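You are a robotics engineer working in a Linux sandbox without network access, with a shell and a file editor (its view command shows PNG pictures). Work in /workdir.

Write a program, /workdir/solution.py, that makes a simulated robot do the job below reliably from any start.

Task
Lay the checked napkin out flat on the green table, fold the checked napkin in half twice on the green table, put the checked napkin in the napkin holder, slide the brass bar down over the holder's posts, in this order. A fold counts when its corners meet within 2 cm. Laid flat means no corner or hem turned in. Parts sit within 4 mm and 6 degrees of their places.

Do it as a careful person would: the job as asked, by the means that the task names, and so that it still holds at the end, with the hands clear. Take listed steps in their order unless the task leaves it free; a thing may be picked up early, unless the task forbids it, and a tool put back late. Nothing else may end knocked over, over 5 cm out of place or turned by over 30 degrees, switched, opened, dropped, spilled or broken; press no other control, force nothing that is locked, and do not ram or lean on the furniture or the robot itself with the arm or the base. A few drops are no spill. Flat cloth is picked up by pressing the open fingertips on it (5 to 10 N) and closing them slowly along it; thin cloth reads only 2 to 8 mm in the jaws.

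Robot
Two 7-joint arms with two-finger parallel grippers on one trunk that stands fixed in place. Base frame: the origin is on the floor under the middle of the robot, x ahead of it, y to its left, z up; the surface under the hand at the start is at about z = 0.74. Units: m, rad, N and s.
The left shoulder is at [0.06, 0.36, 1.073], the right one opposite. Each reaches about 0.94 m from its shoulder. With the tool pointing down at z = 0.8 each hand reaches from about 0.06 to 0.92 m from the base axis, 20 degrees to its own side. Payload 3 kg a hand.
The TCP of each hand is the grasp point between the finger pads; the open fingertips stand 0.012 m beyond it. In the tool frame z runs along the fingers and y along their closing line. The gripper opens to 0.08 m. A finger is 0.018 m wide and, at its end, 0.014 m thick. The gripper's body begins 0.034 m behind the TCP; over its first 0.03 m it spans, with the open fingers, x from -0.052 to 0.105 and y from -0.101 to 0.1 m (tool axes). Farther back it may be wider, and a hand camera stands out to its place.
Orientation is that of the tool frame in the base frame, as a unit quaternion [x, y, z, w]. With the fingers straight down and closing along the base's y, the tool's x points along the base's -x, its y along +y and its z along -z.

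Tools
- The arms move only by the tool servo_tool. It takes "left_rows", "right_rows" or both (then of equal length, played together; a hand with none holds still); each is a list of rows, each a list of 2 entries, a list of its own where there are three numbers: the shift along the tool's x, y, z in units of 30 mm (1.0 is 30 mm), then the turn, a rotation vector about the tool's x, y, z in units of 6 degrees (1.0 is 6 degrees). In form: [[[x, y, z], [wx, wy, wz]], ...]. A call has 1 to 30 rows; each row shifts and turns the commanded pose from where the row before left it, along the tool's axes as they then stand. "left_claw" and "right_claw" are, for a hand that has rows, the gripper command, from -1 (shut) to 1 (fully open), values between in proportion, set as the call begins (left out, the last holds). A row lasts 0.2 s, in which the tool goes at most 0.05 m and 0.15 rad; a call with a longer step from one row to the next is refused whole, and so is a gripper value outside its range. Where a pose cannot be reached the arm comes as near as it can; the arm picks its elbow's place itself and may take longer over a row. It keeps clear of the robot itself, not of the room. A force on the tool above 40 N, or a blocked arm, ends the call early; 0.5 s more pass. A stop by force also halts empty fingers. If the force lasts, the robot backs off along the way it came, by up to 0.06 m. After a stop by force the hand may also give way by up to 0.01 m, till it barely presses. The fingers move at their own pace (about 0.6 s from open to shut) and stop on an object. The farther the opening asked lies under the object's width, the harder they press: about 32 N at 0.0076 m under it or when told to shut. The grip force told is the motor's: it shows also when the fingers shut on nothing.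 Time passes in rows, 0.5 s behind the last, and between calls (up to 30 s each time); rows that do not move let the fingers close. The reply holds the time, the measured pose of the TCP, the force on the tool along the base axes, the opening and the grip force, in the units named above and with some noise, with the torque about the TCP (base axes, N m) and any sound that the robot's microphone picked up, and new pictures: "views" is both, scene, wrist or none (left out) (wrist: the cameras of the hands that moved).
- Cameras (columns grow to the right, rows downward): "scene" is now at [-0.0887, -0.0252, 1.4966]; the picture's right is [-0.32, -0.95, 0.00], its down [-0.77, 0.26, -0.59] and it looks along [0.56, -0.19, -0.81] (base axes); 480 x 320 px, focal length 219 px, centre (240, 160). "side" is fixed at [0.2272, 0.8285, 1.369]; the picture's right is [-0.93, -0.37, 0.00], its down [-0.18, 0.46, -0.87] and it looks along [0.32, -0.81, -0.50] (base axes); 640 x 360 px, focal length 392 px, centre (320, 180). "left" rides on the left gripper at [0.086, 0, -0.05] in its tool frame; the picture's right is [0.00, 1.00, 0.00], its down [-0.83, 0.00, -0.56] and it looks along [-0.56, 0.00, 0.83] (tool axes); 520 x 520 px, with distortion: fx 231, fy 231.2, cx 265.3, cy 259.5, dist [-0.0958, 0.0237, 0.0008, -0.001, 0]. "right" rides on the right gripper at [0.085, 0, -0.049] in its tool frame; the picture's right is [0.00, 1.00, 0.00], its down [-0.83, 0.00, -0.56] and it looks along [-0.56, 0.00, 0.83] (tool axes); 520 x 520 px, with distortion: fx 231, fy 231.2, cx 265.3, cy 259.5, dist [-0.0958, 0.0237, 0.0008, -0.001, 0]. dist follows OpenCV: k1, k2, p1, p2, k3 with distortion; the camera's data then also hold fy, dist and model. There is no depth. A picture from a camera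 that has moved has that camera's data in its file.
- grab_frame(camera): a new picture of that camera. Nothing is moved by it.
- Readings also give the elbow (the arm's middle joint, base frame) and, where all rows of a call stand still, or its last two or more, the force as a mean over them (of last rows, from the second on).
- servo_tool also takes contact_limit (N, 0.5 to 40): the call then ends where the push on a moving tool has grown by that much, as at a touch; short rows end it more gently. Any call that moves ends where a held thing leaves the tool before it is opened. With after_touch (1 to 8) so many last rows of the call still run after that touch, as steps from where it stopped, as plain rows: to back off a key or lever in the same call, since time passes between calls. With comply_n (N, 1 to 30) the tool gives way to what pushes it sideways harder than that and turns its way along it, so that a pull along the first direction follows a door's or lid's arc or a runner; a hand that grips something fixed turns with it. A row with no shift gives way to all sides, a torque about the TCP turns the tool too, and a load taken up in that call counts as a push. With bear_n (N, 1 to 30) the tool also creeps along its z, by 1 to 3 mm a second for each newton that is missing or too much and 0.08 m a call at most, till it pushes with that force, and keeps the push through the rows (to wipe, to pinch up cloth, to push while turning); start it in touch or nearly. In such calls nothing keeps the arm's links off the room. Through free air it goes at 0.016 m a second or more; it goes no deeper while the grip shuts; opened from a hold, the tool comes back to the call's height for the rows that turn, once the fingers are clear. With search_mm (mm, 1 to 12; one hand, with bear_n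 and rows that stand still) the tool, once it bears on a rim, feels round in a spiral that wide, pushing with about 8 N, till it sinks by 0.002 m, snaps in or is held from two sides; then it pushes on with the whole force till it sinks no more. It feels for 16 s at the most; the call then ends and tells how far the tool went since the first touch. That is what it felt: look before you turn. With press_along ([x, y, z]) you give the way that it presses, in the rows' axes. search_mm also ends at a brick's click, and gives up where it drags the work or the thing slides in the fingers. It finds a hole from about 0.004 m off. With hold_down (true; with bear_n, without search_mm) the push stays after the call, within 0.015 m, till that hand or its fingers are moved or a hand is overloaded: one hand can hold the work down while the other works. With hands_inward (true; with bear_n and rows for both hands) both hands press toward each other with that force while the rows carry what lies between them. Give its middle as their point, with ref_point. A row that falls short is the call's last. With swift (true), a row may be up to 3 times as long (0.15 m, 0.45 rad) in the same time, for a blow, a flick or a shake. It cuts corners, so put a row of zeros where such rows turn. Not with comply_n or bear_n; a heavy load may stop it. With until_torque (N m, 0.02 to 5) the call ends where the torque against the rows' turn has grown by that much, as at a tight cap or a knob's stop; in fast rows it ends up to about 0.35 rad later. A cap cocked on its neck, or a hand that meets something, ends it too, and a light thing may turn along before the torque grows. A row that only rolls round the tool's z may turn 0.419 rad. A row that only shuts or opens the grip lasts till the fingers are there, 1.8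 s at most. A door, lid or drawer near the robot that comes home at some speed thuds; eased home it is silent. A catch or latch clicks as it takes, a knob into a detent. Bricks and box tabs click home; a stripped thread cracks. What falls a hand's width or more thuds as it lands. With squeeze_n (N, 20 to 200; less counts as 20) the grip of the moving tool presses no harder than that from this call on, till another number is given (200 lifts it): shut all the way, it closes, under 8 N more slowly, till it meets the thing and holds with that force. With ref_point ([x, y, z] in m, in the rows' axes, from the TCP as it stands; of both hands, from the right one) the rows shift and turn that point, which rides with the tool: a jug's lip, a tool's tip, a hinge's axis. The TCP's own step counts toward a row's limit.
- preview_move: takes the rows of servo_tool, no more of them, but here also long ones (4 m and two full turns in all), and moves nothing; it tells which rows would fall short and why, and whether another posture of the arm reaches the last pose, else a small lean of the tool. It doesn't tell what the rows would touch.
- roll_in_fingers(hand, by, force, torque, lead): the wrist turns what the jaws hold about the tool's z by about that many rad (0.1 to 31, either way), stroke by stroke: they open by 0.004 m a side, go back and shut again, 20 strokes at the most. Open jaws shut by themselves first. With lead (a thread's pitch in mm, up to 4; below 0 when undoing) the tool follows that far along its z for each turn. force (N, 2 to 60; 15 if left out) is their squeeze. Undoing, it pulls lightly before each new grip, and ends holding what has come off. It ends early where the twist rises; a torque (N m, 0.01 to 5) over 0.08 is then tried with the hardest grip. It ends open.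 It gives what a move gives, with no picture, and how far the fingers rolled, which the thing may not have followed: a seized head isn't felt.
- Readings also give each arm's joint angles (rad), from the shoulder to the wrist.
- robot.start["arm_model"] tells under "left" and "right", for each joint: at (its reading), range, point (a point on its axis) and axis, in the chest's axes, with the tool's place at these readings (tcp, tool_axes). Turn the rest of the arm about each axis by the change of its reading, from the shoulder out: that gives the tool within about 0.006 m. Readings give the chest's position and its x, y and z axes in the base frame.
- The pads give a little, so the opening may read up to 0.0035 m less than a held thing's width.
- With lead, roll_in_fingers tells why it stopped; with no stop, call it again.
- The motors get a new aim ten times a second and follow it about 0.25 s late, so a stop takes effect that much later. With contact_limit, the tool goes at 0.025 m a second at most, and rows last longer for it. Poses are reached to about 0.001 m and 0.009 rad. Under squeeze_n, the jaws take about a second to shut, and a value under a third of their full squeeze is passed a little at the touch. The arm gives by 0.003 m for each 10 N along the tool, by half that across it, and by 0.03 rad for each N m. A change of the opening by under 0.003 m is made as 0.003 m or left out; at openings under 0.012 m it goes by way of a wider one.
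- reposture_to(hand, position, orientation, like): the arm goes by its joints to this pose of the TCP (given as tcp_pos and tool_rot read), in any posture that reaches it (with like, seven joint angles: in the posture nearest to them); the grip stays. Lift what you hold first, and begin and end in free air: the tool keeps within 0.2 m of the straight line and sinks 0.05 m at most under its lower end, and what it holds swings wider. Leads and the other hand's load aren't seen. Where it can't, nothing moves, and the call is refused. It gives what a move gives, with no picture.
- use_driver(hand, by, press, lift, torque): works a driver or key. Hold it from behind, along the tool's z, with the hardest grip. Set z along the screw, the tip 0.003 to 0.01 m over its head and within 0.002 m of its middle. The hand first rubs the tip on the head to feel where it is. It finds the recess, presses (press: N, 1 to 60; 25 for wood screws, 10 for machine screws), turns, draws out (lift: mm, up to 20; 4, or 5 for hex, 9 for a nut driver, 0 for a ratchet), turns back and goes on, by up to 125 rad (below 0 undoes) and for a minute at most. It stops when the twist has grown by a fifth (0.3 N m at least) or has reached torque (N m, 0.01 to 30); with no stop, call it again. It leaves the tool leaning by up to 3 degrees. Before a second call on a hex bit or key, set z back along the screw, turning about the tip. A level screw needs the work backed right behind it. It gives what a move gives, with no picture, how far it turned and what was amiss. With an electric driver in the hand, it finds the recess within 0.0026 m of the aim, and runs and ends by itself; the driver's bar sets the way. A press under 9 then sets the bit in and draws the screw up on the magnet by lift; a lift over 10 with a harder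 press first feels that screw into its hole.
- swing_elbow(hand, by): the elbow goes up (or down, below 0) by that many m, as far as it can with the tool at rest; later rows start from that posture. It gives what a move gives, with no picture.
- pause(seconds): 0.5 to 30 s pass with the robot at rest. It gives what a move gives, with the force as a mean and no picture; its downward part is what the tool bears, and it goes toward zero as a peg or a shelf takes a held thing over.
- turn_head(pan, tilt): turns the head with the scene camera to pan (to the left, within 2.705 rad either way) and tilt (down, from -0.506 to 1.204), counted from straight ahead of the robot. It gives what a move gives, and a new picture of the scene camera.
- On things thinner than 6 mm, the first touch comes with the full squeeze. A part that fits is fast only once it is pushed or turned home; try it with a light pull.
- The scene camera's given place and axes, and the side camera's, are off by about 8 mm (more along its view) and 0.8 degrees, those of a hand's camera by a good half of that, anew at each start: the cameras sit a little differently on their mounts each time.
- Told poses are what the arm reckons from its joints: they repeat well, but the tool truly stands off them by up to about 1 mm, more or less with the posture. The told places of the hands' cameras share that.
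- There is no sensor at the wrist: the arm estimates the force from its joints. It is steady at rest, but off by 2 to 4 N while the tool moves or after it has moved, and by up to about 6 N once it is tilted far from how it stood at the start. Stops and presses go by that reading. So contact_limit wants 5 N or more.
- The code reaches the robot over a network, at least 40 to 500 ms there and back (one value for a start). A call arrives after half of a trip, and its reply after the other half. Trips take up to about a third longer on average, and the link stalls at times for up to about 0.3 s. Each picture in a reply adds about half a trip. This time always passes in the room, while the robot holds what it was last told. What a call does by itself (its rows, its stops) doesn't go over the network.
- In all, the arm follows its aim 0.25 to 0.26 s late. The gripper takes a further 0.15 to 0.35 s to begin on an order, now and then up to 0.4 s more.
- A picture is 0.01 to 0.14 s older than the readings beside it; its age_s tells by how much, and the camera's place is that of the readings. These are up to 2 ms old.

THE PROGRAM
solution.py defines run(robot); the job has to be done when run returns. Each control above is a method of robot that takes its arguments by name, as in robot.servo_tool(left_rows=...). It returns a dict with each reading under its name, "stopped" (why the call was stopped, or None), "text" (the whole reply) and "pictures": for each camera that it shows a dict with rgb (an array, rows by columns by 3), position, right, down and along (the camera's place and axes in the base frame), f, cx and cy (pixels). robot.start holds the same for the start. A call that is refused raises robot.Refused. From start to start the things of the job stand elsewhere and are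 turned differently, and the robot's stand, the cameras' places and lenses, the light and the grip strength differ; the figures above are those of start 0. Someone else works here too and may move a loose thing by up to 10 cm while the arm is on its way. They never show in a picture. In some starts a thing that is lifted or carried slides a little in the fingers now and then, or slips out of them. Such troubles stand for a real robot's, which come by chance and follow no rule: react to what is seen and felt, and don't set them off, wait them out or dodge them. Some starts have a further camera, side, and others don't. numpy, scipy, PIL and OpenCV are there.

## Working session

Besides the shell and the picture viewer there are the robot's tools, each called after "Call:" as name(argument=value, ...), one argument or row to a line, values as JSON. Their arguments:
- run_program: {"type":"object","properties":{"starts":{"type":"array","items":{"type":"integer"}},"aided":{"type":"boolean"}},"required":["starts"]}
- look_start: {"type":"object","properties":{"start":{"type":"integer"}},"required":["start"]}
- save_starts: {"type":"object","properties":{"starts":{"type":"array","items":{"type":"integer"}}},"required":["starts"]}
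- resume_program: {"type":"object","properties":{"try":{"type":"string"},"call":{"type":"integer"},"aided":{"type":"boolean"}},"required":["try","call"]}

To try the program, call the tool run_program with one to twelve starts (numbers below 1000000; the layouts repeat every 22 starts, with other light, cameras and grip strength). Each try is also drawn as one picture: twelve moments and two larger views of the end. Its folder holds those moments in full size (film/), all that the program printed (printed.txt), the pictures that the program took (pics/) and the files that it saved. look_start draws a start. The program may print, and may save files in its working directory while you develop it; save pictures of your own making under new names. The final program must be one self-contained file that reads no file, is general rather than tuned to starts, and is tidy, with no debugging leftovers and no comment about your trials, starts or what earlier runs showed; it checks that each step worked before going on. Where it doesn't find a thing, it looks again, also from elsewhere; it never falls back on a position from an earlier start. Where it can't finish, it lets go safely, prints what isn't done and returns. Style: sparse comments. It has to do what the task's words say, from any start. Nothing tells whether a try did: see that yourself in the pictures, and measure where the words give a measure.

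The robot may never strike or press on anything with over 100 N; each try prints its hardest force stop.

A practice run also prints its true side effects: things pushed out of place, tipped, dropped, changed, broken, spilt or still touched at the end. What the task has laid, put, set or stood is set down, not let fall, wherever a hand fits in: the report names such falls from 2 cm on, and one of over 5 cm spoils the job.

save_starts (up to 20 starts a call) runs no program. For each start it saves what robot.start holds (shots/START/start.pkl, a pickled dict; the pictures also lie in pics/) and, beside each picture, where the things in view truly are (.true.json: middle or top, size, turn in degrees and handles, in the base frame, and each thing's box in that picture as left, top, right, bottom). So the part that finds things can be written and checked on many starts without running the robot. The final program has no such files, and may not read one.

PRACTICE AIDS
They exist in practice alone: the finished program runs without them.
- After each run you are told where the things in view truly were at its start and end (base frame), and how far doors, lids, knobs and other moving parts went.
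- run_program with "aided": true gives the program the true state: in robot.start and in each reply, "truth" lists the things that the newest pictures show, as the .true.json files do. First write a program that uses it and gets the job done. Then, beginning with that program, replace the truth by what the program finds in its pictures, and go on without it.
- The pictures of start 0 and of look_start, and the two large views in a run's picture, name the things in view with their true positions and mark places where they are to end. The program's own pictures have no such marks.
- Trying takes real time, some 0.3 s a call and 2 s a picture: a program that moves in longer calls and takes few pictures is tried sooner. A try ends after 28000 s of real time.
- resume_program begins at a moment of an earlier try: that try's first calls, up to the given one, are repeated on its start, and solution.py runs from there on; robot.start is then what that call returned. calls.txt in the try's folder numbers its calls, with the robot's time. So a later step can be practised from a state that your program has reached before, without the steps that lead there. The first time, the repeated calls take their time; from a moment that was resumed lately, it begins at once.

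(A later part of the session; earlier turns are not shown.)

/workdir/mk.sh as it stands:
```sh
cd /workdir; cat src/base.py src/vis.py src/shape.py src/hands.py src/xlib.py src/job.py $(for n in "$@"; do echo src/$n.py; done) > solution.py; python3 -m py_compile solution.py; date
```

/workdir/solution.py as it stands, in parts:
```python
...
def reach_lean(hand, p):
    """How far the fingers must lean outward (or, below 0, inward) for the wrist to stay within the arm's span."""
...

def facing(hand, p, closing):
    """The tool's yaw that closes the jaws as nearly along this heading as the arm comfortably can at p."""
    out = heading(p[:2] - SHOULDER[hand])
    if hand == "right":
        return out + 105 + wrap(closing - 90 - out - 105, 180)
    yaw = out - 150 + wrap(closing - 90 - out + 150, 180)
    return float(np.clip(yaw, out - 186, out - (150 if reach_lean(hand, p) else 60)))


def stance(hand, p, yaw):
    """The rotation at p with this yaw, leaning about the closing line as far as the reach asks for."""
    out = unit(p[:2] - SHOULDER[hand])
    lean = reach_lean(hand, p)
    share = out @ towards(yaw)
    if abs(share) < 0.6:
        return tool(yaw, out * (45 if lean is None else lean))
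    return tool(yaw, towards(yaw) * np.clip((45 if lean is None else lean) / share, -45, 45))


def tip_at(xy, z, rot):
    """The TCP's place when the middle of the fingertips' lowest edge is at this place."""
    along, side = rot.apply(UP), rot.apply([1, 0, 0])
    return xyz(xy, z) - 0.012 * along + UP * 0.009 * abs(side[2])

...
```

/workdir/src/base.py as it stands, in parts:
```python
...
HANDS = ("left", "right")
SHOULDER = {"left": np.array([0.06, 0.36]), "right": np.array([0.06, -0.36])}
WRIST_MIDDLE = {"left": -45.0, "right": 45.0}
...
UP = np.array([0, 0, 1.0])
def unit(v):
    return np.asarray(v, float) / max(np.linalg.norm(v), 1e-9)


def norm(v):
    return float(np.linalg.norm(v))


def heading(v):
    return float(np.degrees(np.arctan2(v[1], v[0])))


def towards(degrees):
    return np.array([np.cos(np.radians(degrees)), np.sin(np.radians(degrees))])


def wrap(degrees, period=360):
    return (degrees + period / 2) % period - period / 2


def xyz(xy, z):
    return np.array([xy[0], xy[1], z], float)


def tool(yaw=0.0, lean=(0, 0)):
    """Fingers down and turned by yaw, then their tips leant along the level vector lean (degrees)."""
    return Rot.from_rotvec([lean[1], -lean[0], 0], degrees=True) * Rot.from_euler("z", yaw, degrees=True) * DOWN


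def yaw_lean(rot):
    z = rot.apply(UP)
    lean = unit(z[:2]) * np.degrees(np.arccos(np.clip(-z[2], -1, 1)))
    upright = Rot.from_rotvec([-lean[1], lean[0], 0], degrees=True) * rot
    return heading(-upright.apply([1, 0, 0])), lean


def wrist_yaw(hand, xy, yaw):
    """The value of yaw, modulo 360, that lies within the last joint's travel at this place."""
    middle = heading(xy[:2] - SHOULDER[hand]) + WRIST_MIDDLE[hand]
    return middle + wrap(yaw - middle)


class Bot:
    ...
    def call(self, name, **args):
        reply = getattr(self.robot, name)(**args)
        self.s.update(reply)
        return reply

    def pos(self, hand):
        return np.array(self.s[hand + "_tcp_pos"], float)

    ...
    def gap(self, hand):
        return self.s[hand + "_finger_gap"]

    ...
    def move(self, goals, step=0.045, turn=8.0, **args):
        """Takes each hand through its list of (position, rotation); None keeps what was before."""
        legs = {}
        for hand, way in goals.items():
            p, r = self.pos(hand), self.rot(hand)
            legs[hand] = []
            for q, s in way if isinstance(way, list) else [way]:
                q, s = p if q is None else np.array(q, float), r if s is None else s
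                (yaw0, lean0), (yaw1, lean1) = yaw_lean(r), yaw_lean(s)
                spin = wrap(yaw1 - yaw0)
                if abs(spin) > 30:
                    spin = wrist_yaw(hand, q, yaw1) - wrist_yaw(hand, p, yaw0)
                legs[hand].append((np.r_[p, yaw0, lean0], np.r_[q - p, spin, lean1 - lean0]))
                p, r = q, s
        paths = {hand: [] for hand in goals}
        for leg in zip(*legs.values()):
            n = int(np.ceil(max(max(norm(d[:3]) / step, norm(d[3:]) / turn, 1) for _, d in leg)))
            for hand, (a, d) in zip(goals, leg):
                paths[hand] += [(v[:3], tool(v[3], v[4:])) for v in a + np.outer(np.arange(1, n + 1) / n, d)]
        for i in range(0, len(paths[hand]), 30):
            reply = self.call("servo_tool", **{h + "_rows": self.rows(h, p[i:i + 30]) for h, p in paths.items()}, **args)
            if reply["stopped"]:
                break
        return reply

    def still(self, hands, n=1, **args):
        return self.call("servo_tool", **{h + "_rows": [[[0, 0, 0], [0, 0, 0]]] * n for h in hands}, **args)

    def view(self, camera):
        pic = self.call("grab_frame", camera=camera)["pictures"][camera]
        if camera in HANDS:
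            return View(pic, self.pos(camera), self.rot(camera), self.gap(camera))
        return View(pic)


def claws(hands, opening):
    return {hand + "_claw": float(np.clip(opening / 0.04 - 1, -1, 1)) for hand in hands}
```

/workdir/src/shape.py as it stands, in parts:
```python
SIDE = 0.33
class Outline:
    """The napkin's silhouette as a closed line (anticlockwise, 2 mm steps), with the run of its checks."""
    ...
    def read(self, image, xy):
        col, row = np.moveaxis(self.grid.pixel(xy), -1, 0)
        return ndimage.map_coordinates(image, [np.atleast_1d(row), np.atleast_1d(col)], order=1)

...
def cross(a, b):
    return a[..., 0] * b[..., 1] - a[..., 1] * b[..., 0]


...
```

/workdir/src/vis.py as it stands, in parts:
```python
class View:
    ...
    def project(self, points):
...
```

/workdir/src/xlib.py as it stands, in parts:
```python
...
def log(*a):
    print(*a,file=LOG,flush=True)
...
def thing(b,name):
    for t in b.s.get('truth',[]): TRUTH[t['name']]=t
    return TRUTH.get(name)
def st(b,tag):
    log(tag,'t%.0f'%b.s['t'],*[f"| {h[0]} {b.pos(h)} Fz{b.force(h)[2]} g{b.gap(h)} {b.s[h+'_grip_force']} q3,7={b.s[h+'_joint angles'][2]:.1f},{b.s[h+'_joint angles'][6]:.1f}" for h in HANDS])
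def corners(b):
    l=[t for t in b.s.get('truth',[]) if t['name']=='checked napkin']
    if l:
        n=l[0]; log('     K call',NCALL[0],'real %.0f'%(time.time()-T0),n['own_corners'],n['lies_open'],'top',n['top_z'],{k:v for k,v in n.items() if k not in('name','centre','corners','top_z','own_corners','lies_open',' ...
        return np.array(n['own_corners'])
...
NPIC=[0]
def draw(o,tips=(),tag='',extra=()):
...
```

```bash
cd /workdir; ls runs; cat dev.py sheet.py mo.py; cut -c1-260 runs/007_start14/log.txt | head -80
```

```text
003_start0
004_start0
004_start1
004_start2
004_start3
005_start14
005_start18
005_start2
005_start3
005_start5
005_start7
006_start18
006_start2
006_start3
006_start5
007_start14
007_start18
007_start2
007_start3
007_start5
007_start9
import json,pickle,glob,os,sys
import numpy as np,cv2
from scipy.spatial.transform import Rotation as Rot
np.set_printoptions(precision=4,suppress=True,linewidth=200)
def src(*names):
    return '\n'.join(open(f'/workdir/src/{n}.py').read() for n in names)
def loadpic(f):
    f=f[:-4] if f.endswith('.png') else f
    p=json.load(open(f+'.json')); p['rgb']=cv2.imread(f+'.png')[:,:,::-1].copy(); return p
CAMR=np.array([[0,1,0],[-.827,0,-.562],[-.562,0,.827]]).T
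def toolof(p):
    R=Rot.from_matrix(np.array([p['right'],p['down'],p['along']]).T@CAMR.T)
    return np.array(p['position'])-R.apply([.086,0,-.0505]),R
def save(name,ims,cols=4,size=None):
    ims=[np.clip(i,0,255).astype(np.uint8) for i in ims]
    ims=[np.dstack([i]*3) if i.ndim==2 else i for i in ims]
    if size: ims=[cv2.resize(i,None,fx=size/max(i.shape[:2]),fy=size/max(i.shape[:2]),interpolation=cv2.INTER_AREA) for i in ims]
    H=max(i.shape[0] for i in ims);W=max(i.shape[1] for i in ims)
    ims=[cv2.copyMakeBorder(i,0,H-i.shape[0],0,W-i.shape[1],cv2.BORDER_CONSTANT) for i in ims]
    while len(ims)%cols: ims.append(ims[0]*0)
    cv2.imwrite(f'/workdir/v/{name}.png',np.vstack([np.hstack(ims[r:r+cols]) for r in range(0,len(ims),cols)])[:,:,::-1])
import sys,glob,cv2,numpy as np
# sheet.py prefix size [maxcols] [skip]
pre,size=sys.argv[1],int(sys.argv[2]); mc=int(sys.argv[3]) if len(sys.argv)>3 else 8; skip=int(sys.argv[4]) if len(sys.argv)>4 else 0
rows=[]
for d in sorted(glob.glob('/workdir/runs/'+pre+'*')):
    fs=sorted(glob.glob(d+'/d[0-9]*.png'))[skip:]
    for k in range(0,max(len(fs),1),mc):
        row=np.zeros((size,size*mc,3),np.uint8)
        for i,f in enumerate(fs[k:k+mc]):
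            im=cv2.imread(f); s=size/max(im.shape[:2]); im=cv2.resize(im,None,fx=s,fy=s,interpolation=cv2.INTER_AREA)[:size,:size]
            cv2.putText(im,d.split('start')[-1]+':'+f.split('/')[-1][1:-4],(2,12),0,.42,(0,255,255),1); row[:im.shape[0],i*size:i*size+im.shape[1]]=im
        rows.append(row)
cv2.imwrite('/workdir/v/a.png',np.vstack(rows))
import sys,cv2,numpy as np
# mo.py out cols size files...
out,cols,size=sys.argv[1],int(sys.argv[2]),int(sys.argv[3])
ims=[]
for f in sys.argv[4:]:
    im=cv2.imread(f)
    s=size/max(im.shape[:2]); im=cv2.resize(im,None,fx=s,fy=s,interpolation=cv2.INTER_AREA if s<1 else cv2.INTER_CUBIC)
    cv2.putText(im,f.split('/')[-1][:-4],(4,16),0,0.5,(0,255,255),1)
    ims.append(im)
H=max(i.shape[0] for i in ims);W=max(i.shape[1] for i in ims)
ims=[cv2.copyMakeBorder(i,0,H-i.shape[0],0,W-i.shape[1],cv2.BORDER_CONSTANT) for i in ims]
while len(ims)%cols: ims.append(ims[0]*0)
cv2.imwrite(out,np.vstack([np.hstack(ims[r:r+cols]) for r in range(0,len(ims),cols)]))
     K call 4 real 11 [[0.648, -0.698, 0.741], [0.555, -0.765, 0.742], [0.533, -0.778, 0.76], [0.522, -0.577, 0.741]] 0.29 top 0.815 
SURVEY 0 area 0.316 [(array([ 0.421, -0.729]), 0.0), (array([ 0.45 , -0.772]), 0.0), (array([ 0.522, -0.794]), 0.01), (array([ 0.552, -0.761]), 0.0), (array([ 0.603, -0.76 ]), 0.02), (array([ 0.635, -0.725]), 0.0), (array([ 0.642, -0.656]), 0.0), (array([ 0.57
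TRAIL [ 0.515 -0.572]
bear t20 | l [0.462 0.041 1.01 ] Fz2.6 g0.0799 0.1 q3,7=0.1,-2.8 | r [ 0.505 -0.602  0.754] Fz8.8 g0.0399 0.1 q3,7=0.2,-3.1
shut t25 | l [0.462 0.04  1.01 ] Fz2.6 g0.0799 0.0 q3,7=0.1,-2.8 | r [ 0.506 -0.602  0.754] Fz6.2 g0.0026 5.4 q3,7=0.2,-3.1
lift t27 | l [0.462 0.04  1.01 ] Fz3.0 g0.0799 0.1 q3,7=0.1,-2.8 | r [ 0.505 -0.602  0.771] Fz-1.9 g0.0026 5.2 q3,7=0.2,-3.1
trail t38 | l [0.462 0.04  1.01 ] Fz1.8 g0.0799 0.0 q3,7=0.1,-2.8 | r [ 0.522 -0.721  0.754] Fz-0.6 g0.0026 5.2 q3,7=2.1,-1.7
     K call 15 real 104 [[0.437, -0.586, 0.741], [0.454, -0.365, 0.752], [0.546, -0.481, 0.759], [0.514, -0.705, 0.741]] 0.42 top 0.793 
SURVEY 1 area 0.450 [(array([ 0.477, -0.744]), 0.01), (array([ 0.55 , -0.724]), 0.0), (array([ 0.547, -0.561]), 0.0), (array([ 0.534, -0.529]), 0.0), (array([ 0.538, -0.489]), 0.0), (array([ 0.442, -0.357]), 0.0), (array([ 0.342, -0.525]), 0.0)]
TRAIL [ 0.442 -0.357]
bear t53 | l [0.462 0.04  1.01 ] Fz1.2 g0.0799 0.0 q3,7=0.1,-2.8 | r [ 0.433 -0.388  0.753] Fz6.4 g0.0399 0.0 q3,7=2.8,-3.6
shut t55 | l [0.462 0.04  1.01 ] Fz1.3 g0.0799 0.0 q3,7=0.1,-2.8 | r [ 0.434 -0.389  0.753] Fz6.1 g0.0017 44.4 q3,7=2.8,-3.7
lift t56 | l [0.462 0.04  1.01 ] Fz1.3 g0.0799 0.2 q3,7=0.1,-2.8 | r [ 0.433 -0.388  0.771] Fz-0.3 g0.0017 44.0 q3,7=2.7,-3.6
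trail t67 | l [0.462 0.04  1.01 ] Fz2.0 g0.0799 0.0 q3,7=0.1,-2.8 | r [ 0.518 -0.724  0.755] Fz0.5 g0.0017 43.6 q3,7=0.9,-0.2
     K call 26 real 178 [[0.486, -0.566, 0.741], [0.493, -0.745, 0.751], [0.418, -0.463, 0.742], [0.396, -0.335, 0.741]] 0.51 top 0.785 
SURVEY 2 area 0.555 [(array([ 0.322, -0.532]), 0.14), (array([ 0.487, -0.757]), 0.01), (array([ 0.586, -0.57 ]), 0.0), (array([ 0.387, -0.33 ]), 0.52)]
SPREAD {'cost': 0.8410122974976049, 'left': (array([ 0.385, -0.36 ]), -125.88559003639244), 'right': (array([ 0.55 , -0.593]), -142.95448769876504), 'span': 0.32354393106029444, 'full': False, 'off': 25.512238057113137, 'body': -1.0}
bear t82 | l [ 0.384 -0.359  0.755] Fz2.6 g0.0399 0.0 q3,7=0.2,-2.4 | r [ 0.551 -0.592  0.756] Fz4.4 g0.0399 0.0 q3,7=1.1,-1.8
shut t87 | l [ 0.385 -0.36   0.754] Fz6.7 g0.0 33.8 q3,7=0.2,-2.4 | r [ 0.551 -0.592  0.756] Fz6.2 g0.0017 0.6 q3,7=1.1,-1.9
lift t89 | l [ 0.385 -0.36   0.772] Fz1.1 g0.0 34.3 q3,7=0.2,-2.4 | r [ 0.551 -0.593  0.772] Fz-1.4 g0.0 33.7 q3,7=1.2,-1.9
     K call 36 real 223 [[0.486, -0.577, 0.741], [0.491, -0.748, 0.752], [0.418, -0.463, 0.742], [0.401, -0.335, 0.741]] 0.5 top 0.78 
SURVEY 3 area 0.546 [(array([ 0.322, -0.531]), 0.19), (array([ 0.483, -0.758]), 0.02), (array([ 0.578, -0.581]), 0.08), (array([ 0.572, -0.56 ]), 0.0), (array([ 0.392, -0.33 ]), 0.57)]
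SPREAD {'cost': 0.5816427348718584, 'left': (array([ 0.388, -0.36 ]), -129.95770451791918), 'right': (array([ 0.546, -0.584]), -143.45895405879472), 'span': 0.3121945941664361, 'full': False, 'off': 20.499175481259357, 'body': -1.0}
bear t109 | l [ 0.387 -0.359  0.755] Fz1.0 g0.0399 0.1 q3,7=0.2,-2.5 | r [ 0.546 -0.585  0.756] Fz3.3 g0.0399 0.2 q3,7=1.1,-1.8
shut t110 | l [ 0.388 -0.36   0.755] Fz7.3 g0.0 34.0 q3,7=0.2,-2.5 | r [ 0.546 -0.585  0.756] Fz6.9 g0.0017 43.9 q3,7=1.1,-1.8
lift t112 | l [ 0.388 -0.359  0.77 ] Fz0.9 g0.0 33.8 q3,7=0.2,-2.5 | r [ 0.545 -0.584  0.772] Fz-0.3 g0.0017 44.1 q3,7=1.2,-1.8
     K call 46 real 256 [[0.485, -0.578, 0.741], [0.488, -0.748, 0.748], [0.418, -0.463, 0.742], [0.403, -0.336, 0.741]] 0.5 top 0.779 
SURVEY 4 area 0.540 [(array([ 0.326, -0.532]), 0.02), (array([ 0.486, -0.752]), 0.0), (array([ 0.587, -0.597]), 0.16), (array([ 0.394, -0.33 ]), 0.55), (array([ 0.322, -0.513]), 0.0)]
SPREAD {'cost': 0.29427917203161275, 'left': (array([ 0.389, -0.36 ]), -131.05893856344804), 'right': (array([ 0.555, -0.6  ]), -144.13426774019388), 'span': 0.3290491063442641, 'full': False, 'off': 20.63410013333271, 'body': -1.0}
bear t131 | l [ 0.387 -0.358  0.754] Fz2.5 g0.0403 0.0 q3,7=0.2,-2.5 | r [ 0.555 -0.6    0.755] Fz6.9 g0.0396 0.0 q3,7=1.1,-1.8
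shut t137 | l [ 0.389 -0.36   0.754] Fz6.7 g0.0017 16.4 q3,7=0.2,-2.5 | r [ 0.556 -0.6    0.755] Fz6.3 g0.0013 44.0 q3,7=1.1,-1.9
lift t138 | l [ 0.388 -0.359  0.77 ] Fz0.2 g0.0017 16.3 q3,7=0.2,-2.5 | r [ 0.555 -0.601  0.772] Fz-1.1 g0.0013 44.4 q3,7=1.1,-1.9
   !! 52 servo_tool 140.4 stopped in row 7 (left hand): the held thing left the tool; the commanded pose is now the measured one
hang t140 | l [ 0.47  -0.283  0.967] Fz-0.2 g0.0 0.0 q3,7=0.3,-2.7 | r [ 0.638 -0.525  0.967] Fz-0.3 g0.0013 44.0 q3,7=1.5,-1.8
laid t146 | l [ 0.352 -0.319  0.755] Fz2.0 g0.0 0.0 q3,7=0.3,-2.5 | r [ 0.524 -0.558  0.763] Fz17.6 g0.0013 43.9 q3,7=1.1,-1.8
     K call 58 real 335 [[0.61, -0.476, 0.75], [0.657, -0.433, 0.749], [0.698, -0.423, 0.741], [0.646, -0.304, 0.743]] 0.26 top 0.771 
SURVEY 5 area 0.283 [(array([ 0.492, -0.558]), 0.33), (array([ 0.542, -0.563]), 0.0), (array([ 0.61 , -0.545]), 0.48), (array([ 0.691, -0.477]), 0.0), (array([ 0.755, -0.435]), 0.65), (array([ 0.726, -0.368]), 0.0), (array([ 0.638, -0.299]), 0.5)]
TRAIL [ 0.755 -0.435]
bear t166 | l [0.463 0.041 1.008] Fz0.6 g0.0502 0.1 q3,7=0.3,-2.8 | r [ 0.724 -0.427  0.756] Fz7.3 g0.0403 0.1 q3,7=0.9,-0.8
shut t168 | l [0.463 0.041 1.008] Fz0.9 g0.0502 0.1 q3,7=0.3,-2.8 | r [ 0.724 -0.426  0.756] Fz7.5 g0.0 34.5 q3,7=0.9,-0.8
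lift t169 | l [0.464 0.041 1.008] Fz1.0 g0.0502 0.1 q3,7=0.3,-2.8 | r [ 0.724 -0.427  0.773] Fz-1.8 g0.0 34.6 q3,7=0.9,-0.8
     K call 67 real 372 [[0.621, -0.475, 0.749], [0.672, -0.434, 0.748], [0.712, -0.425, 0.741], [0.668, -0.306, 0.742]] 0.26 top 0.771 
SURVEY 6 area 0.280 [(array([ 0.492, -0.54 ]), 0.17), (array([ 0.538, -0.551]), 0.0), (array([ 0.615, -0.541]), 0.75), (array([ 0.709, -0.471]), 0.0), (array([ 0.759, -0.44 ]), 0.29), (array([ 0.745, -0.37 ]), 0.0), (array([ 0.659, -0.299]), 0.65)]
TRAIL [ 0.659 -0.299]
bear t185 | l [0.464 0.04  1.008] Fz2.0 g0.0502 0.0 q3,7=0.3,-2.8 | r [ 0.66  -0.331  0.755] Fz5.7 g0.0396 0.2 q3,7=1.1,-2.4
shut t191 | l [0.464 0.041 1.008] Fz2.1 g0.0502 0.1 q3,7=0.3,-2.8 | r [ 0.661 -0.331  0.755] Fz6.8 g0.0023 11.8 q3,7=1.1,-2.4
lift t192 | l [0.464 0.04  1.008] Fz1.9 g0.0502 0.0 q3,7=0.3,-2.8 | r [ 0.661 -0.331  0.772] Fz-0.4 g0.0023 11.3 q3,7=1.1,-2.4
trail t204 | l [0.464 0.041 1.008] Fz2.3 g0.0502 0.2 q3,7=0.3,-2.8 | r [ 0.517 -0.725  0.756] Fz-1.3 g0.0023 11.3 q3,7=0.9,-0.3
```

```bash
cd /workdir; ls runs/007_start14 runs/007_start14/pics | head -40; python3 -c "import cv2;print(cv2.__version__, hasattr(cv2,'SIFT_create'))"; python3 mo.py v/a.png 3 520 start0/pics/000_left.png runs/007_start14/pics/$(ls runs/007_start14/pics | grep png | sed -n 5p) start0/pics/000_side.png; grep -h "K call" runs/00[56]*/log.txt | awk '{print $3,$(NF-2)}' | tr '\n' ';'
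```

```text
runs/007_start14:
calls.txt
d00_0.png
d01_1.png
d02_2.png
d03_3.png
d04_4.png
d05_5.png
d06_6.png
film
film.png
log.txt
pics
printed.txt
solution.py

runs/007_start14/pics:
000_left.json
000_left.png
000_right.json
000_right.png
000_scene.json
000_scene.png
000_side.json
000_side.png
005_right.json
005_right.png
021_right.json
021_right.png
037_right.json
037_right.png
050_right.json
050_right.png
063_right.json
063_right.png
079_right.json
079_right.png
090_right.json
090_right.png
4.12.0 True
```

View /workdir/v/a.png

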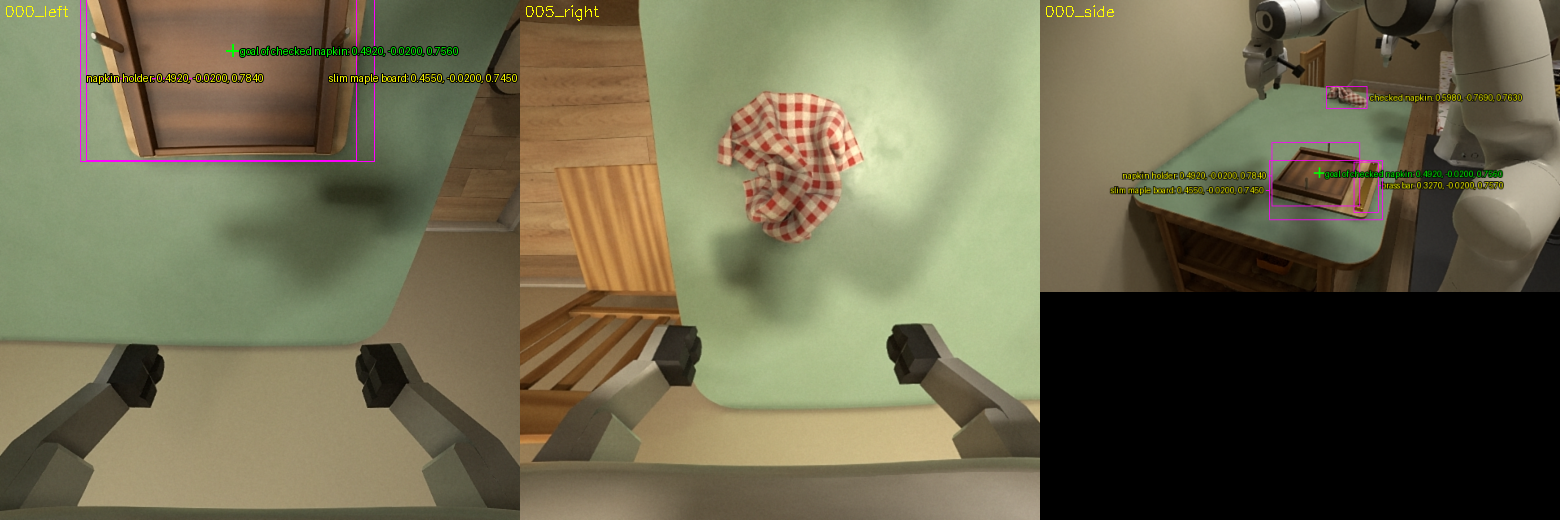

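```bash
cd /workdir; python3 - <<'E'
import pickle,numpy as np
s=pickle.load(open('shots/0/start.pkl','rb'))
m=s['arm_model']
for h in m:
    print(h, type(m[h]), m[h].keys() if hasattr(m[h],'keys') else len(m[h]))
    for k,v in m[h].items():
        print(' ',k,v)
print(s.keys())
E
grep -h "!!" runs/007*/log.txt | cut -c1-330 | awk 'NR%6==1' | head -12; for d in runs/00[56]*; do echo $d $(grep -h -o "\]\] [0-9.]* top" $d/*.txt | cut -d' ' -f2 | tr '\n' ' '); done
```

```text
left <class 'dict'> dict_keys(['at', 'range', 'point', 'axis', 'slides', 'tcp', 'tool_axes'])
  at [0.46513, 0.40265, 0.08151, 1.58109, -0.03473, 1.15942, 0.55379]
  range [[-2.86234, 2.86234], [-1.72788, 1.72788], [-2.86234, 2.86234], [0.10472, 3.03687], [-2.86234, 2.86234], [-0.57596, 3.12414], [-3.64774, 2.07694]]
  point [[0.06, 0.36, 0.0], [0.06, 0.36, 0.0], [0.1707, 0.3045, 0.2907], [0.2353, 0.2645, 0.2585], [0.5641, 0.0645, 0.1805], [0.5641, 0.0645, 0.1805], [0.639, 0.0182, 0.0735]]
  axis [[0.0, 0.0, -1.0], [0.4485, 0.8938, 0.0], [-0.3502, 0.1757, -0.92], [0.5139, 0.8572, -0.0319], [-0.7795, 0.4822, 0.3999], [0.5261, 0.8504, 0.0], [0.0001, -0.0001, 1.0]]
  slides [False, False, False, False, False, False, False]
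  tcp [0.6389, 0.0182, -0.0265]
  tool_axes [[-1.0, 0.0001, 0.0001], [0.0001, 1.0, 0.0001], [-0.0001, 0.0001, -1.0]]
right <class 'dict'> dict_keys(['at', 'range', 'point', 'axis', 'slides', 'tcp', 'tool_axes'])
  at [-0.33912, -0.72955, 0.03403, 2.79933, 0.02583, 1.07268, -0.32603]
  range [[-2.86234, 2.86234], [-1.72788, 1.72788], [-2.86234, 2.86234], [0.10472, 3.03687], [-2.86234, 2.86234], [-0.57596, 3.12414], [-3.64774, 2.07694]]
  point [[0.06, -0.36, 0.0], [0.06, -0.36, 0.0], [-0.1386, -0.2899, 0.2356], [-0.0797, -0.3077, 0.2905], [0.2778, -0.4264, 0.1791], [0.2778, -0.4264, 0.1791], [0.361, -0.4545, 0.072]]
  axis [[0.0, 0.0, 1.0], [0.3327, 0.943, 0.0], [-0.6285, 0.2217, 0.7455], [0.3085, 0.9509, -0.0227], [0.8317, -0.2813, -0.4787], [0.3203, 0.9473, -0.0001], [-0.001, 0.0003, -1.0]]
  slides [False, False, False, False, False, False, False]
  tcp [0.3609, -0.4545, -0.028]
  tool_axes [[-1.0, 0.0, 0.001], [0.0, 1.0, 0.0003], [-0.001, 0.0003, -1.0]]
dict_keys(['stopped', 'text', 't', 'left_tcp_pos', 'left_tool_rot', 'left_contact_force', 'left_torque', 'left_finger_gap', 'left_grip_force', 'left_joint angles', 'left_elbow', 'right_tcp_pos', 'right_tool_rot', 'right_contact_force', 'right_torque', 'right_finger_gap', 'right_grip_force', 'right_joint angles', 'right_elbow', 'chest position', 'chest axes', 'head pan, tilt', 'pictures', 'arm_model'])
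   !! 52 servo_tool 140.4 stopped in row 7 (left hand): the held thing left the tool; the commanded pose is now the measured one
   !! 26 servo_tool 55.8 right hand out of reach, approached as far as the arm can: row 2 (row 2: joint 2, 7 at its end (1 is at the shoulder); short by 0.007 m and 0.122 rad)
   !! 41 servo_tool 73.6 right hand out of reach, approached as far as the arm can: row 2 (row 2: joint 2, 7 at its end (1 is at the shoulder); short by 0.01 m and 0.14 rad)
   !! 56 servo_tool 90.8 right hand out of reach, approached as far as the arm can: row 2 (row 2: joint 2, 7 at its end (1 is at the shoulder); short by 0.009 m and 0.14 rad)
   !! 71 servo_tool 109.1 right hand out of reach, approached as far as the arm can: row 2 (row 2: joint 2, 7 at its end (1 is at the shoulder); short by 0.013 m and 0.14 rad)
   !! 85 servo_tool 125.2 right hand out of reach, approached as far as the arm can: row 1 (row 1: joint 7 at its end (1 is at the shoulder); short by 0.02 m and 0.122 rad)
   !! 21 servo_tool 44.6 right hand out of reach, approached as far as the arm can: row 1 (row 1: joint 2, 7 at its end (1 is at the shoulder); short by 0.006 m and 0.14 rad)
   !! 54 servo_tool 101.9 right hand out of reach, approached as far as the arm can: row 1 (row 1: the arm would meet the robot's body; short by 0.023 m and 0.0 rad)
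   !! 71 servo_tool 173.0 right hand out of reach, approached as far as the arm can: row 2 (row 2: joint 2, 7 at its end (1 is at the shoulder); short by 0.012 m and 0.14 rad)
   !! 84 servo_tool 193.1 right hand out of reach, approached as far as the arm can: row 1 (row 1: joint 2, 7 at its end (1 is at the shoulder); short by 0.047 m and 0.14 rad)
   !! 26 servo_tool 46.9 right hand out of reach, approached as far as the arm can: row 2 (row 2: joint 7 at its end (1 is at the shoulder); short by 0.008 m and 0.122 rad)
   !! 41 servo_tool 62.1 right hand out of reach, approached as far as the arm can: row 2 (row 2: joint 2, 7 at its end (1 is at the shoulder); short by 0.009 m and 0.14 rad)
runs/005_start14 0.29 0.48 0.12 0.32 0.16 0.32
runs/005_start18 0.27 0.46 0.13 0.6 0.56 0.65
runs/005_start2 0.26 0.27 0.27 0.27 0.11 0.3
runs/005_start3 0.29 0.36 0.17 0.72 0.29 0.32
runs/005_start5 0.27 0.4 0.16 0.57 0.4 0.61
runs/005_start7 0.29 0.29 0.29 0.29 0.13 0.26
runs/006_start18 0.27 0.41 0.51 0.34
runs/006_start2 0.26 0.44 0.32 0.32
runs/006_start3 0.29 0.55 0.58 0.58
runs/006_start5 0.27 0.44 0.51 0.52
```

```bash
cd /workdir; python3 - <<'E'
import re
s=open('src/base.py').read()
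s=s.replace('''                spin = wrap(yaw1 - yaw0)
                if abs(spin) > 30:
                    spin = wrist_yaw(hand, q, yaw1) - wrist_yaw(hand, p, yaw0)
''','''                spin = wrist_yaw(hand, q, yaw1) - wrist_yaw(hand, p, yaw0)
''')
s=s.replace('''            if reply["stopped"]:
                break
        return reply
''','''            if reply["stopped"] or any(norm(self.pos(h) - p[i:i + 30][-1][0]) > 0.015 for h, p in paths.items()):
                return False
        return True

    def reposture(self, hand, p, rot):
        """Goes to this pose by the joints, with the elbow up."""
        out, sense = heading(p[:2] - SHOULDER[hand]), 1 if hand == "right" else -1
        like = np.radians([sense * out, 0, 0, 115, 0, 65, sense * (out - wrist_yaw(hand, p, yaw_lean(rot)[0]))])
        try:
            self.call("reposture_to", hand=hand, position=list(p), orientation=rot.as_quat().tolist(), like=like.tolist())
        except self.robot.Refused:
            return False
        return True
''')
s=s.replace('''"""Takes each hand through its list of (position, rotation); None keeps what was before."""''','''"""Takes each hand through its list of (position, rotation), where None keeps what was; tells if all arrived."""''')
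open('src/base.py','w').write(s)

s=open('src/hands.py').read()
a=s.index('def facing'); b=s.index('def stance')
s=s[:a]+'''def comfortable(hand, p, yaw):
    """The yaw nearest to this one that leaves the last joint some room at p."""
    middle = heading(p[:2] - SHOULDER[hand]) + WRIST_MIDDLE[hand]
    return middle + float(np.clip(wrap(yaw - middle), -138, 138))


def either_way(hand, p, closing):
    """Of the two yaws that close the jaws along this heading, the one that is easier on the wrist."""
    middle = heading(p[:2] - SHOULDER[hand]) + WRIST_MIDDLE[hand]
    return middle + wrap(closing - 90 - middle, 180)


'''+s[b:]
open('src/hands.py','w').write(s)
E
cat > src/job.py <<'E'


class Failed(Exception):
    pass


class Job:
    def __init__(self, robot):
        self.bot = Bot(robot)
        self.table_z = 0.74

    def find_layout(self):
        board = np.array(thing(self.bot, 'slim maple board')['centre'])
        self.holder = board[:2] + [0.037, 0]
        self.front = board[0] - 0.19
        self.end = board[1] - 0.86
        self.angle = 20.0
        self.near = self.holder + [0.145, -0.185] - SIDE * towards(self.angle)
        self.last_seen = np.array(thing(self.bot, 'checked napkin')['centre'])[:2]

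    def travel(self, goals, height=0.13, **args):
        """Up, across and down to the goals."""
        ways = {}
        for hand, (p, rot) in goals.items():
            here = self.bot.pos(hand)
            top = self.table_z + height
            ways[hand] = [(xyz(here, max(here[2], top)), None), (xyz(p, max(p[2], top)), rot), (p, rot)]
        return self.bot.move(ways, **args)

    def go(self, hand, p, rot, **args):
        """Takes an empty hand to a pose in free air, and untwists the arm where that is needed."""
        arrived = self.travel({hand: (p, rot)}, **args)
        if not arrived or abs(self.bot.s[hand + "_joint angles"][2]) > 0.6:
            log('REPOSTURE', hand, arrived)
            arrived = self.bot.reposture(hand, p, rot) or arrived
        return arrived

    def park_left(self):
        p = xyz(self.holder + [-0.03, 0.06], self.table_z + 0.27)
        if norm(self.bot.pos("left") - p) > 0.01:
            self.go("left", p, tool(-190), left_claw=1)

    def look(self, xy, height=0.38, yaw=0.0, tilt=0.0):
        rot = tool(yaw, (tilt - 16) * towards(yaw))
        self.go("right", xyz(xy, self.table_z + height) - rot.apply([0.086, 0, -0.05]), rot, right_claw=1)
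        return self.bot.view("right")

    def survey(self):
        self.park_left()
        for height in (0.38, 0.42, 0.5):
            xy = np.clip(self.last_seen, [0.36, -0.8], [0.68, 0.1])
            shape = Outline(self.look(xy, height), xy, self.table_z + 0.002)
            if shape.found:
                self.last_seen = shape.centre
                if shape.whole:
                    break
        corners(self.bot)
        return shape

    def clear_of_holder(self, p, rot):
        points = [xyz(self.holder + [x, y], self.table_z + z) for x, y, z in
                  [(0, s * 0.119, h) for s in (-1, 1) for h in (0.05, 0.08)]
                  + [(x, s * 0.125, 0.04) for s in (-1, 1) for x in np.linspace(-0.113, 0.113, 7)]]
        x, y, z = rot.inv().apply(points - p).T
        body = (z < -0.026) & (((abs(x) < 0.06) & (abs(y) < 0.11)) | ((x > 0) & (x < 0.12) & (abs(y) < 0.045)))
        fingers = (abs(x) < 0.02) & (abs(y) < 0.06)
        return not (body | fingers).any()

    def grip(self, hand, xy, yaw):
        """The fingertips' place and the rotation for a pinch on the table, or None if the hand can't get there."""
        p = xyz(xy, self.table_z + 0.012)
        lean = reach_lean(hand, p)
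        if lean is None or lean > 24 or xy[0] < self.front + 0.02:
            return None
        rot = stance(hand, p, comfortable(hand, p, yaw))
        if abs(rot.apply([0, 1, 0])[2]) > 0.03 or not self.clear_of_holder(p, rot):
            return None
        return np.array(xy), rot

    def pinch(self, grips, opening=0.04, press=7):
        bot = self.bot
        ways = {}
        for hand, (xy, rot) in grips.items():
            low = tip_at(xy, self.table_z + 0.06, rot)
            ways[hand] = (low, stance(hand, low, yaw_lean(rot)[0]))
        if not self.travel(ways, **claws(grips, opening)):
            return False
        bot.move({hand: (tip_at(xy, self.table_z + 0.006, rot), rot) for hand, (xy, rot) in grips.items()}, step=0.02)
        bot.still(grips, 3, bear_n=press); st(bot, 'bear'); snap(bot, grips, 'bear')
        bot.still(grips, 1, bear_n=press, squeeze_n=40, **claws(grips, 0)); st(bot, 'shut')
        bot.move({hand: (bot.pos(hand) + 0.02 * UP, None) for hand in grips}, step=0.01); st(bot, 'lift'); snap(bot, grips, 'lift')
        return all(bot.gap(hand) > 0.0008 for hand in grips)

    def let_go(self, hands, opening=0.05, away=(0, 0)):
        bot = self.bot
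        snap(bot, hands, 'down')
        bot.still(hands, 1, **claws(hands, opening))
        bot.move({hand: [(bot.pos(hand) + xyz(0.01 * np.array(away), 0.01), None), (bot.pos(hand) + xyz(0.02 * np.array(away), 0.05), None)]
                  for hand in hands}, step=0.02)
        snap(bot, hands, 'free')

    def tip_grip(self, tip):
        xy = tip["at"] + 0.036 * tip["inward"]
        return self.grip("right", xy, either_way("right", xy, heading(tip["inward"])))

    def trail(self, tip):
        """Lifts the napkin by one tip and lays it down with its lowest corner trailing toward the left hand."""
        bot = self.bot
        way = towards(-75)
        tail = self.near + [0.08, 0.01]
        xy, rot = self.tip_grip(tip)
        turn = wrap(heading(-way) - heading(tip["inward"]))
        yaw = yaw_lean(rot)[0]
        options = [(y, wrist_yaw("right", tail + 0.3 * way, y + turn)) for y in (yaw, yaw + 180)]
        yaw, laid = min(options, key=lambda o: max(abs(wrist_yaw("right", xy, o[0]) - heading(xy - SHOULDER["right"]) - 45), abs(o[1] - 15)))
        if not self.pinch({"right": self.grip("right", xy, yaw) or (xy, rot)}):
            return self.let_go(["right"])
        rot = tool(np.clip(laid, -85, 130))
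        bot.move({"right": [(bot.pos("right") + 0.2 * UP, None), (xyz(tail - 0.08 * way, self.table_z + 0.5), rot)]})
        bot.move({"right": [(xyz(tail + s * way, self.table_z + z), rot)
                            for s, z in ((-0.05, 0.42), (0.28, 0.08), (0.38, 0.03), (0.43, 0.017))]}, step=0.035); st(bot, 'trail')
        self.let_go(["right"], away=way)
        self.last_seen = tail + 0.21 * way

    def pairs(self, shape, tips):
        """Ways to hold the napkin in two hands, from one of its corners along a hem; the best comes first."""
        found = []
        line = shape.line
        for tip in tips:
            if tip["score"] < 0.3:
                continue
            for sense, hem, other in ((1, tip["ahead"], tip["back"]), (-1, tip["back"], tip["ahead"])):
                ends = [(t["at"], t["score"] * np.exp(-(wrap(heading(t["back" if sense > 0 else "ahead"]) - heading(-hem)) / 30) ** 2))
                        for t in tips] + [(p, 0) for p in line[::8]]
                for end, score in ends:
                    span, along = norm(end - tip["at"]), unit(end - tip["at"])
                    off = sense * wrap(heading(along) - heading(hem))
                    if not (0.25 < span < SIDE + 0.015 and -25 < off < 42):
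                        continue
                    inward = towards(heading(along) + sense * 90)
                    first = tip["at"] + 0.02 * hem + 0.034 * other
                    second = end - 0.02 * along + 0.034 * inward
                    if shape.read(shape.depth, second)[0] < 0.006:
                        continue
                    cost = abs(off) / 20 + (SIDE - min(span, SIDE)) / 0.08 - tip["score"] - 1.5 * score * (span > 0.29)
                    holds = [(first, heading(other)), (second, heading(inward))]
                    for left, right in (holds, holds[::-1]):
                        if abs(wrap(heading(right[0] - left[0]) + 78)) < 48:
                            found.append(dict(cost=cost, left=left, right=right, span=span, full=score > 0.3 and span > 0.29,
                                              off=max(off, 0) * (1 if left[0] is first else -1),
                                              body=np.sign(cross(right[0] - left[0], inward))))
        for pair in found:
            pair["grips"] = {hand: self.grip(hand, pair[hand][0], pair[hand][1] + 90 * pair["body"]) for hand in HANDS}
        return sorted(found, key=lambda pair: pair["cost"])

    def spread(self, pair):
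        """Lifts the napkin with both hands and lays it down again, trailing on the side where it lay before."""
        bot = self.bot
        if not self.pinch(pair["grips"]):
            return self.let_go(HANDS)
        span = norm(bot.pos("right")[:2] - bot.pos("left")[:2])
        u, w = towards(self.angle), towards(self.angle - 90)
        body = pair["body"] * u
        hem = self.near + SIDE / 2 * (u - body)
        ways = {hand: [(bot.pos(hand) + 0.12 * UP, None)] for hand in HANDS}
        for s, z in ((0.39, 0.40), (0.36, 0.30), (0.12, 0.06), (0.04, 0.025), (0.0, 0.004)):
            for hand, side in zip(HANDS, (0, span)):
                xy = hem + (s + 0.02) * body + (0.02 + side) * w
                p = xyz(xy, self.table_z + z + 0.012)
                rot = stance(hand, p, comfortable(hand, p, self.angle + 90))
                ways[hand].append((tip_at(xy, self.table_z + z, rot), rot))
        bot.move({hand: way[:2] for hand, way in ways.items()}); st(bot, 'hang')
        bot.move({hand: way[2:] for hand, way in ways.items()}, step=0.035); st(bot, 'laid')
        self.let_go(HANDS, away=-body)
        self.last_seen = self.near + SIDE / 2 * (u + w)

    def fetch(self, shape, pair):
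        """Draws a corner over the table into the left hand's reach."""
        bot = self.bot
        xy, closing = pair["left"]
        out = unit(xy - pair["right"][0])
        for s in np.arange(0.02, 0.25, 0.01):
            goals = [xy + s * towards(heading(out) + turn) for turn in (0, -15, 15, -30, 30)]
            goals = [g for g in goals if reach_lean("left", xyz(g, self.table_z + 0.012)) is not None
                     and reach_lean("left", xyz(g, self.table_z + 0.012)) < 16 and self.grip("left", g, closing + 90 * pair["body"])
                     and self.grip("right", g, either_way("right", g, closing))
                     and (g[1] < self.holder[1] - 0.185 or g[0] > self.holder[0] + 0.16)]
            if goals:
                break
        else:
            return False
        grip = self.grip("right", xy, either_way("right", goals[0], closing))
        if not grip:
            return False
        if self.pinch({"right": grip}):
            bot.move({"right": [(xyz(goals[0], self.table_z + 0.025), None), (tip_at(goals[0], self.table_z + 0.003, grip[1]), None)]}, step=0.02)
            self.last_seen = shape.centre + goals[0] - xy
        self.let_go(["right"])
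        return True

    def flatten(self, tries=7):
        for attempt in range(tries + 1):
            shape = self.survey()
            tips = shape.tips()
            log('SURVEY', attempt, 'area %.3f' % (shape.area / SIDE ** 2), [(t['at'], round(t['score'], 2)) for t in tips if t['score'] > .1])
            draw(shape, tips, attempt)
            if attempt == tries or shape.area > 0.93 * SIDE ** 2 and sum(t["score"] > 0.5 for t in tips) == 4:
                return shape
            pairs = [p for p in self.pairs(shape, tips) if p["grips"]["right"]]
            ready = [p for p in pairs if p["grips"]["left"]]
            if pairs and (not ready or pairs[0]["cost"] < ready[0]["cost"] - 1) and pairs[0]["full"] and self.fetch(shape, pairs[0]):
                log('FETCHED')
            elif ready:
                log('SPREAD', {k: v for k, v in ready[0].items() if k != 'grips'})
                self.spread(ready[0])
            else:
                tips = [t for t in tips if self.tip_grip(t)]
                tip = max(tips, key=lambda t: t["score"] + 3 * norm(t["at"] - shape.centre))
                log('TRAIL', tip['at'])
                self.trail(tip)
E
cat >> src/xlib.py <<'E'
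SNAP=[0,True]
def snap(b,hands,tag):
    if not SNAP[1]: return
    for h in hands:
        v=b.view(h); u=v.project(b.pos(h))[0]
        im=cv2.getRectSubPix(v.rgb,(300,300),(float(u[0]),float(u[1]-40)))
        cv2.imwrite('s%03d_%d%s_%s.png'%(SNAP[0],NPIC[0]-1,h[0],tag),im[:,:,::-1]); SNAP[0]+=1
E
cat > src/e6.py <<'E'
def run(robot):
    j=Job(robot); j.find_layout(); j.park_left()
    c=np.clip(j.last_seen,[0.36,-0.72],[0.6,0.1])
    import pickle
    L=[]
    for d,h,yaw,tilt in (((0,0),.38,0,0),((0,0.05),.25,100,0),((0,0),.38,140,0),((-.05,0.02),.25,30,0),((0.05,0.05),.3,-60,0)):
        v=j.look(c+d,h,yaw,tilt); L.append(v.__dict__)
    pickle.dump(L,open('cal.pkl','wb'))
    j.flatten(5)
E
sh mk.sh e6
```

```text
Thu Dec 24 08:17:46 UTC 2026
```

Call:
run_program(
  starts=[2,3,5,9,14,18],
  aided=true,
)

```text
start 2: the program ran to its end; ended at 179 s after 86 calls; force stops 1, the hardest at 40 N; side effects: none; picture: runs/008_start2/film.png
truly, at the start (base frame, m): checked napkin middle [0.547, -0.731, 0.76], its own corners [[0.65, -0.701, 0.741], [0.567, -0.777, 0.741], [0.573, -0.781, 0.778], [0.492, -0.62, 0.741]], 26% lying open; green table top [0.596, -0.3, 0.74], turned -90.0 degrees; napkin holder top [0.442, -0.02, 0.756], turned -90.0 degrees; brass bar middle [0.277, -0.02, 0.757], turned -90.0 degrees; napkin holder middle [0.442, -0.02, 0.784], turned -90.0 degrees; slim maple board middle [0.405, -0.02, 0.745], turned -90.0 degrees
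truly, at the end (base frame, m): checked napkin middle [0.429, -0.571, 0.752], its own corners [[0.421, -0.369, 0.741], [0.502, -0.607, 0.742], [0.462, -0.646, 0.741], [0.351, -0.52, 0.755]], 33% lying open; green table top [0.596, -0.3, 0.74], turned -90.0 degrees; napkin holder top [0.442, -0.02, 0.756], turned -90.0 degrees; brass bar middle [0.277, -0.02, 0.757], turned -90.0 degrees; napkin holder middle [0.442, -0.02, 0.784], turned -90.0 degrees; slim maple board middle [0.405, -0.02, 0.745], turned -90.0 degrees

start 3: the program ran to its end; ended at 162 s after 86 calls; force stops 4, the hardest at 40 N; side effects: none; picture: runs/008_start3/film.png
truly, at the start (base frame, m): checked napkin middle [0.598, -0.76, 0.76], its own corners [[0.698, -0.708, 0.741], [0.639, -0.82, 0.741], [0.624, -0.823, 0.756], [0.471, -0.656, 0.741]], 29% lying open; green table top [0.596, -0.3, 0.74], turned -90.0 degrees; napkin holder top [0.442, -0.02, 0.756], turned -90.0 degrees; brass bar middle [0.277, -0.02, 0.757], turned -90.0 degrees; napkin holder middle [0.442, -0.02, 0.784], turned -90.0 degrees; slim maple board middle [0.405, -0.02, 0.745], turned -90.0 degrees
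truly, at the end (base frame, m): checked napkin middle [0.424, -0.553, 0.752], its own corners [[0.261, -0.536, 0.742], [0.454, -0.364, 0.75], [0.483, -0.454, 0.741], [0.461, -0.704, 0.741]], 50% lying open; green table top [0.596, -0.3, 0.74], turned -90.0 degrees; napkin holder top [0.442, -0.02, 0.756], turned -90.0 degrees; brass bar middle [0.277, -0.02, 0.757], turned -90.0 degrees; napkin holder middle [0.442, -0.02, 0.784], turned -90.0 degrees; slim maple board middle [0.405, -0.02, 0.745], turned -90.0 degrees

start 5: the program ran to its end; ended at 163 s after 88 calls; force stops 3, the hardest at 40 N; side effects: none; picture: runs/008_start5/film.png
truly, at the start (base frame, m): checked napkin middle [0.522, -0.798, 0.762], its own corners [[0.618, -0.765, 0.741], [0.561, -0.866, 0.741], [0.542, -0.876, 0.783], [0.425, -0.684, 0.741]], 27% lying open; green table top [0.596, -0.35, 0.74], turned -90.0 degrees; napkin holder top [0.442, -0.07, 0.756], turned -90.0 degrees; brass bar middle [0.277, -0.07, 0.757], turned -90.0 degrees; napkin holder middle [0.442, -0.07, 0.784], turned -90.0 degrees; slim maple board middle [0.405, -0.07, 0.745], turned -90.0 degrees
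truly, at the end (base frame, m): checked napkin middle [0.416, -0.612, 0.749], its own corners [[0.505, -0.596, 0.741], [0.441, -0.772, 0.741], [0.419, -0.55, 0.741], [0.377, -0.423, 0.741]], 52% lying open; green table top [0.596, -0.35, 0.74], turned -90.0 degrees; napkin holder top [0.442, -0.07, 0.756], turned -90.0 degrees; brass bar middle [0.277, -0.07, 0.757], turned -90.0 degrees; napkin holder middle [0.442, -0.07, 0.784], turned -90.0 degrees; slim maple board middle [0.405, -0.07, 0.745], turned -90.0 degrees

start 9: the program ran to its end; ended at 192 s after 98 calls; force stops 0; side effects: none; picture: runs/008_start9/film.png
truly, at the start (base frame, m): checked napkin middle [0.631, -0.789, 0.763], its own corners [[0.723, -0.776, 0.747], [0.648, -0.866, 0.741], [0.667, -0.858, 0.761], [0.587, -0.676, 0.741]], 21% lying open; green table top [0.596, -0.35, 0.74], turned -90.0 degrees; napkin holder top [0.442, -0.07, 0.756], turned -90.0 degrees; brass bar middle [0.277, -0.07, 0.757], turned -90.0 degrees; napkin holder middle [0.442, -0.07, 0.784], turned -90.0 degrees; slim maple board middle [0.405, -0.07, 0.745], turned -90.0 degrees
truly, at the end (base frame, m): checked napkin middle [0.409, -0.585, 0.75], its own corners [[0.451, -0.777, 0.744], [0.417, -0.556, 0.741], [0.408, -0.367, 0.741], [0.267, -0.566, 0.744]], 41% lying open; green table top [0.596, -0.35, 0.74], turned -90.0 degrees; napkin holder top [0.442, -0.07, 0.756], turned -90.0 degrees; brass bar middle [0.277, -0.07, 0.757], turned -90.0 degrees; napkin holder middle [0.442, -0.07, 0.784], turned -90.0 degrees; slim maple board middle [0.405, -0.07, 0.745], turned -90.0 degrees

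start 14: the program ran to its end; ended at 180 s after 102 calls; force stops 0; side effects: none; picture: runs/008_start14/film.png
truly, at the start (base frame, m): checked napkin middle [0.552, -0.694, 0.764], its own corners [[0.648, -0.698, 0.741], [0.555, -0.765, 0.742], [0.533, -0.778, 0.76], [0.522, -0.577, 0.741]], 29% lying open; green table top [0.646, -0.3, 0.74], turned -90.0 degrees; napkin holder top [0.492, -0.02, 0.756], turned -90.0 degrees; brass bar middle [0.322, 0.056, 0.757], turned -104.0 degrees; napkin holder middle [0.492, -0.02, 0.784], turned -90.0 degrees; slim maple board middle [0.455, -0.02, 0.745], turned -90.0 degrees
truly, at the end (base frame, m): checked napkin middle [0.456, -0.568, 0.747], its own corners [[0.43, -0.502, 0.741], [0.376, -0.367, 0.743], [0.482, -0.471, 0.747], [0.489, -0.765, 0.741]], 54% lying open; green table top [0.646, -0.3, 0.74], turned -90.0 degrees; napkin holder top [0.492, -0.02, 0.756], turned -90.0 degrees; brass bar middle [0.322, 0.056, 0.757], turned -104.0 degrees; napkin holder middle [0.492, -0.02, 0.784], turned -90.0 degrees; slim maple board middle [0.455, -0.02, 0.745], turned -90.0 degrees

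start 18: the program ran to its end; ended at 180 s after 95 calls; force stops 2, the hardest at 40 N; side effects: none; picture: runs/008_start18/film.png
truly, at the start (base frame, m): checked napkin middle [0.545, -0.715, 0.764], its own corners [[0.604, -0.633, 0.741], [0.605, -0.749, 0.742], [0.565, -0.757, 0.748], [0.413, -0.642, 0.741]], 27% lying open; green table top [0.596, -0.3, 0.74], turned -90.0 degrees; napkin holder top [0.442, -0.02, 0.756], turned -90.0 degrees; brass bar middle [0.277, -0.02, 0.757], turned -90.0 degrees; napkin holder middle [0.442, -0.02, 0.784], turned -90.0 degrees; slim maple board middle [0.405, -0.02, 0.745], turned -90.0 degrees
truly, at the end (base frame, m): checked napkin middle [0.566, -0.427, 0.745], its own corners [[0.42, -0.442, 0.743], [0.559, -0.225, 0.763], [0.457, -0.514, 0.741], [0.628, -0.549, 0.741]], 47% lying open; green table top [0.596, -0.3, 0.74], turned -90.0 degrees; napkin holder top [0.442, -0.02, 0.756], turned -90.0 degrees; brass bar middle [0.277, -0.02, 0.757], turned -90.0 degrees; napkin holder middle [0.442, -0.02, 0.784], turned -90.0 degrees; slim maple board middle [0.405, -0.02, 0.745], turned -90.0 degrees
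```

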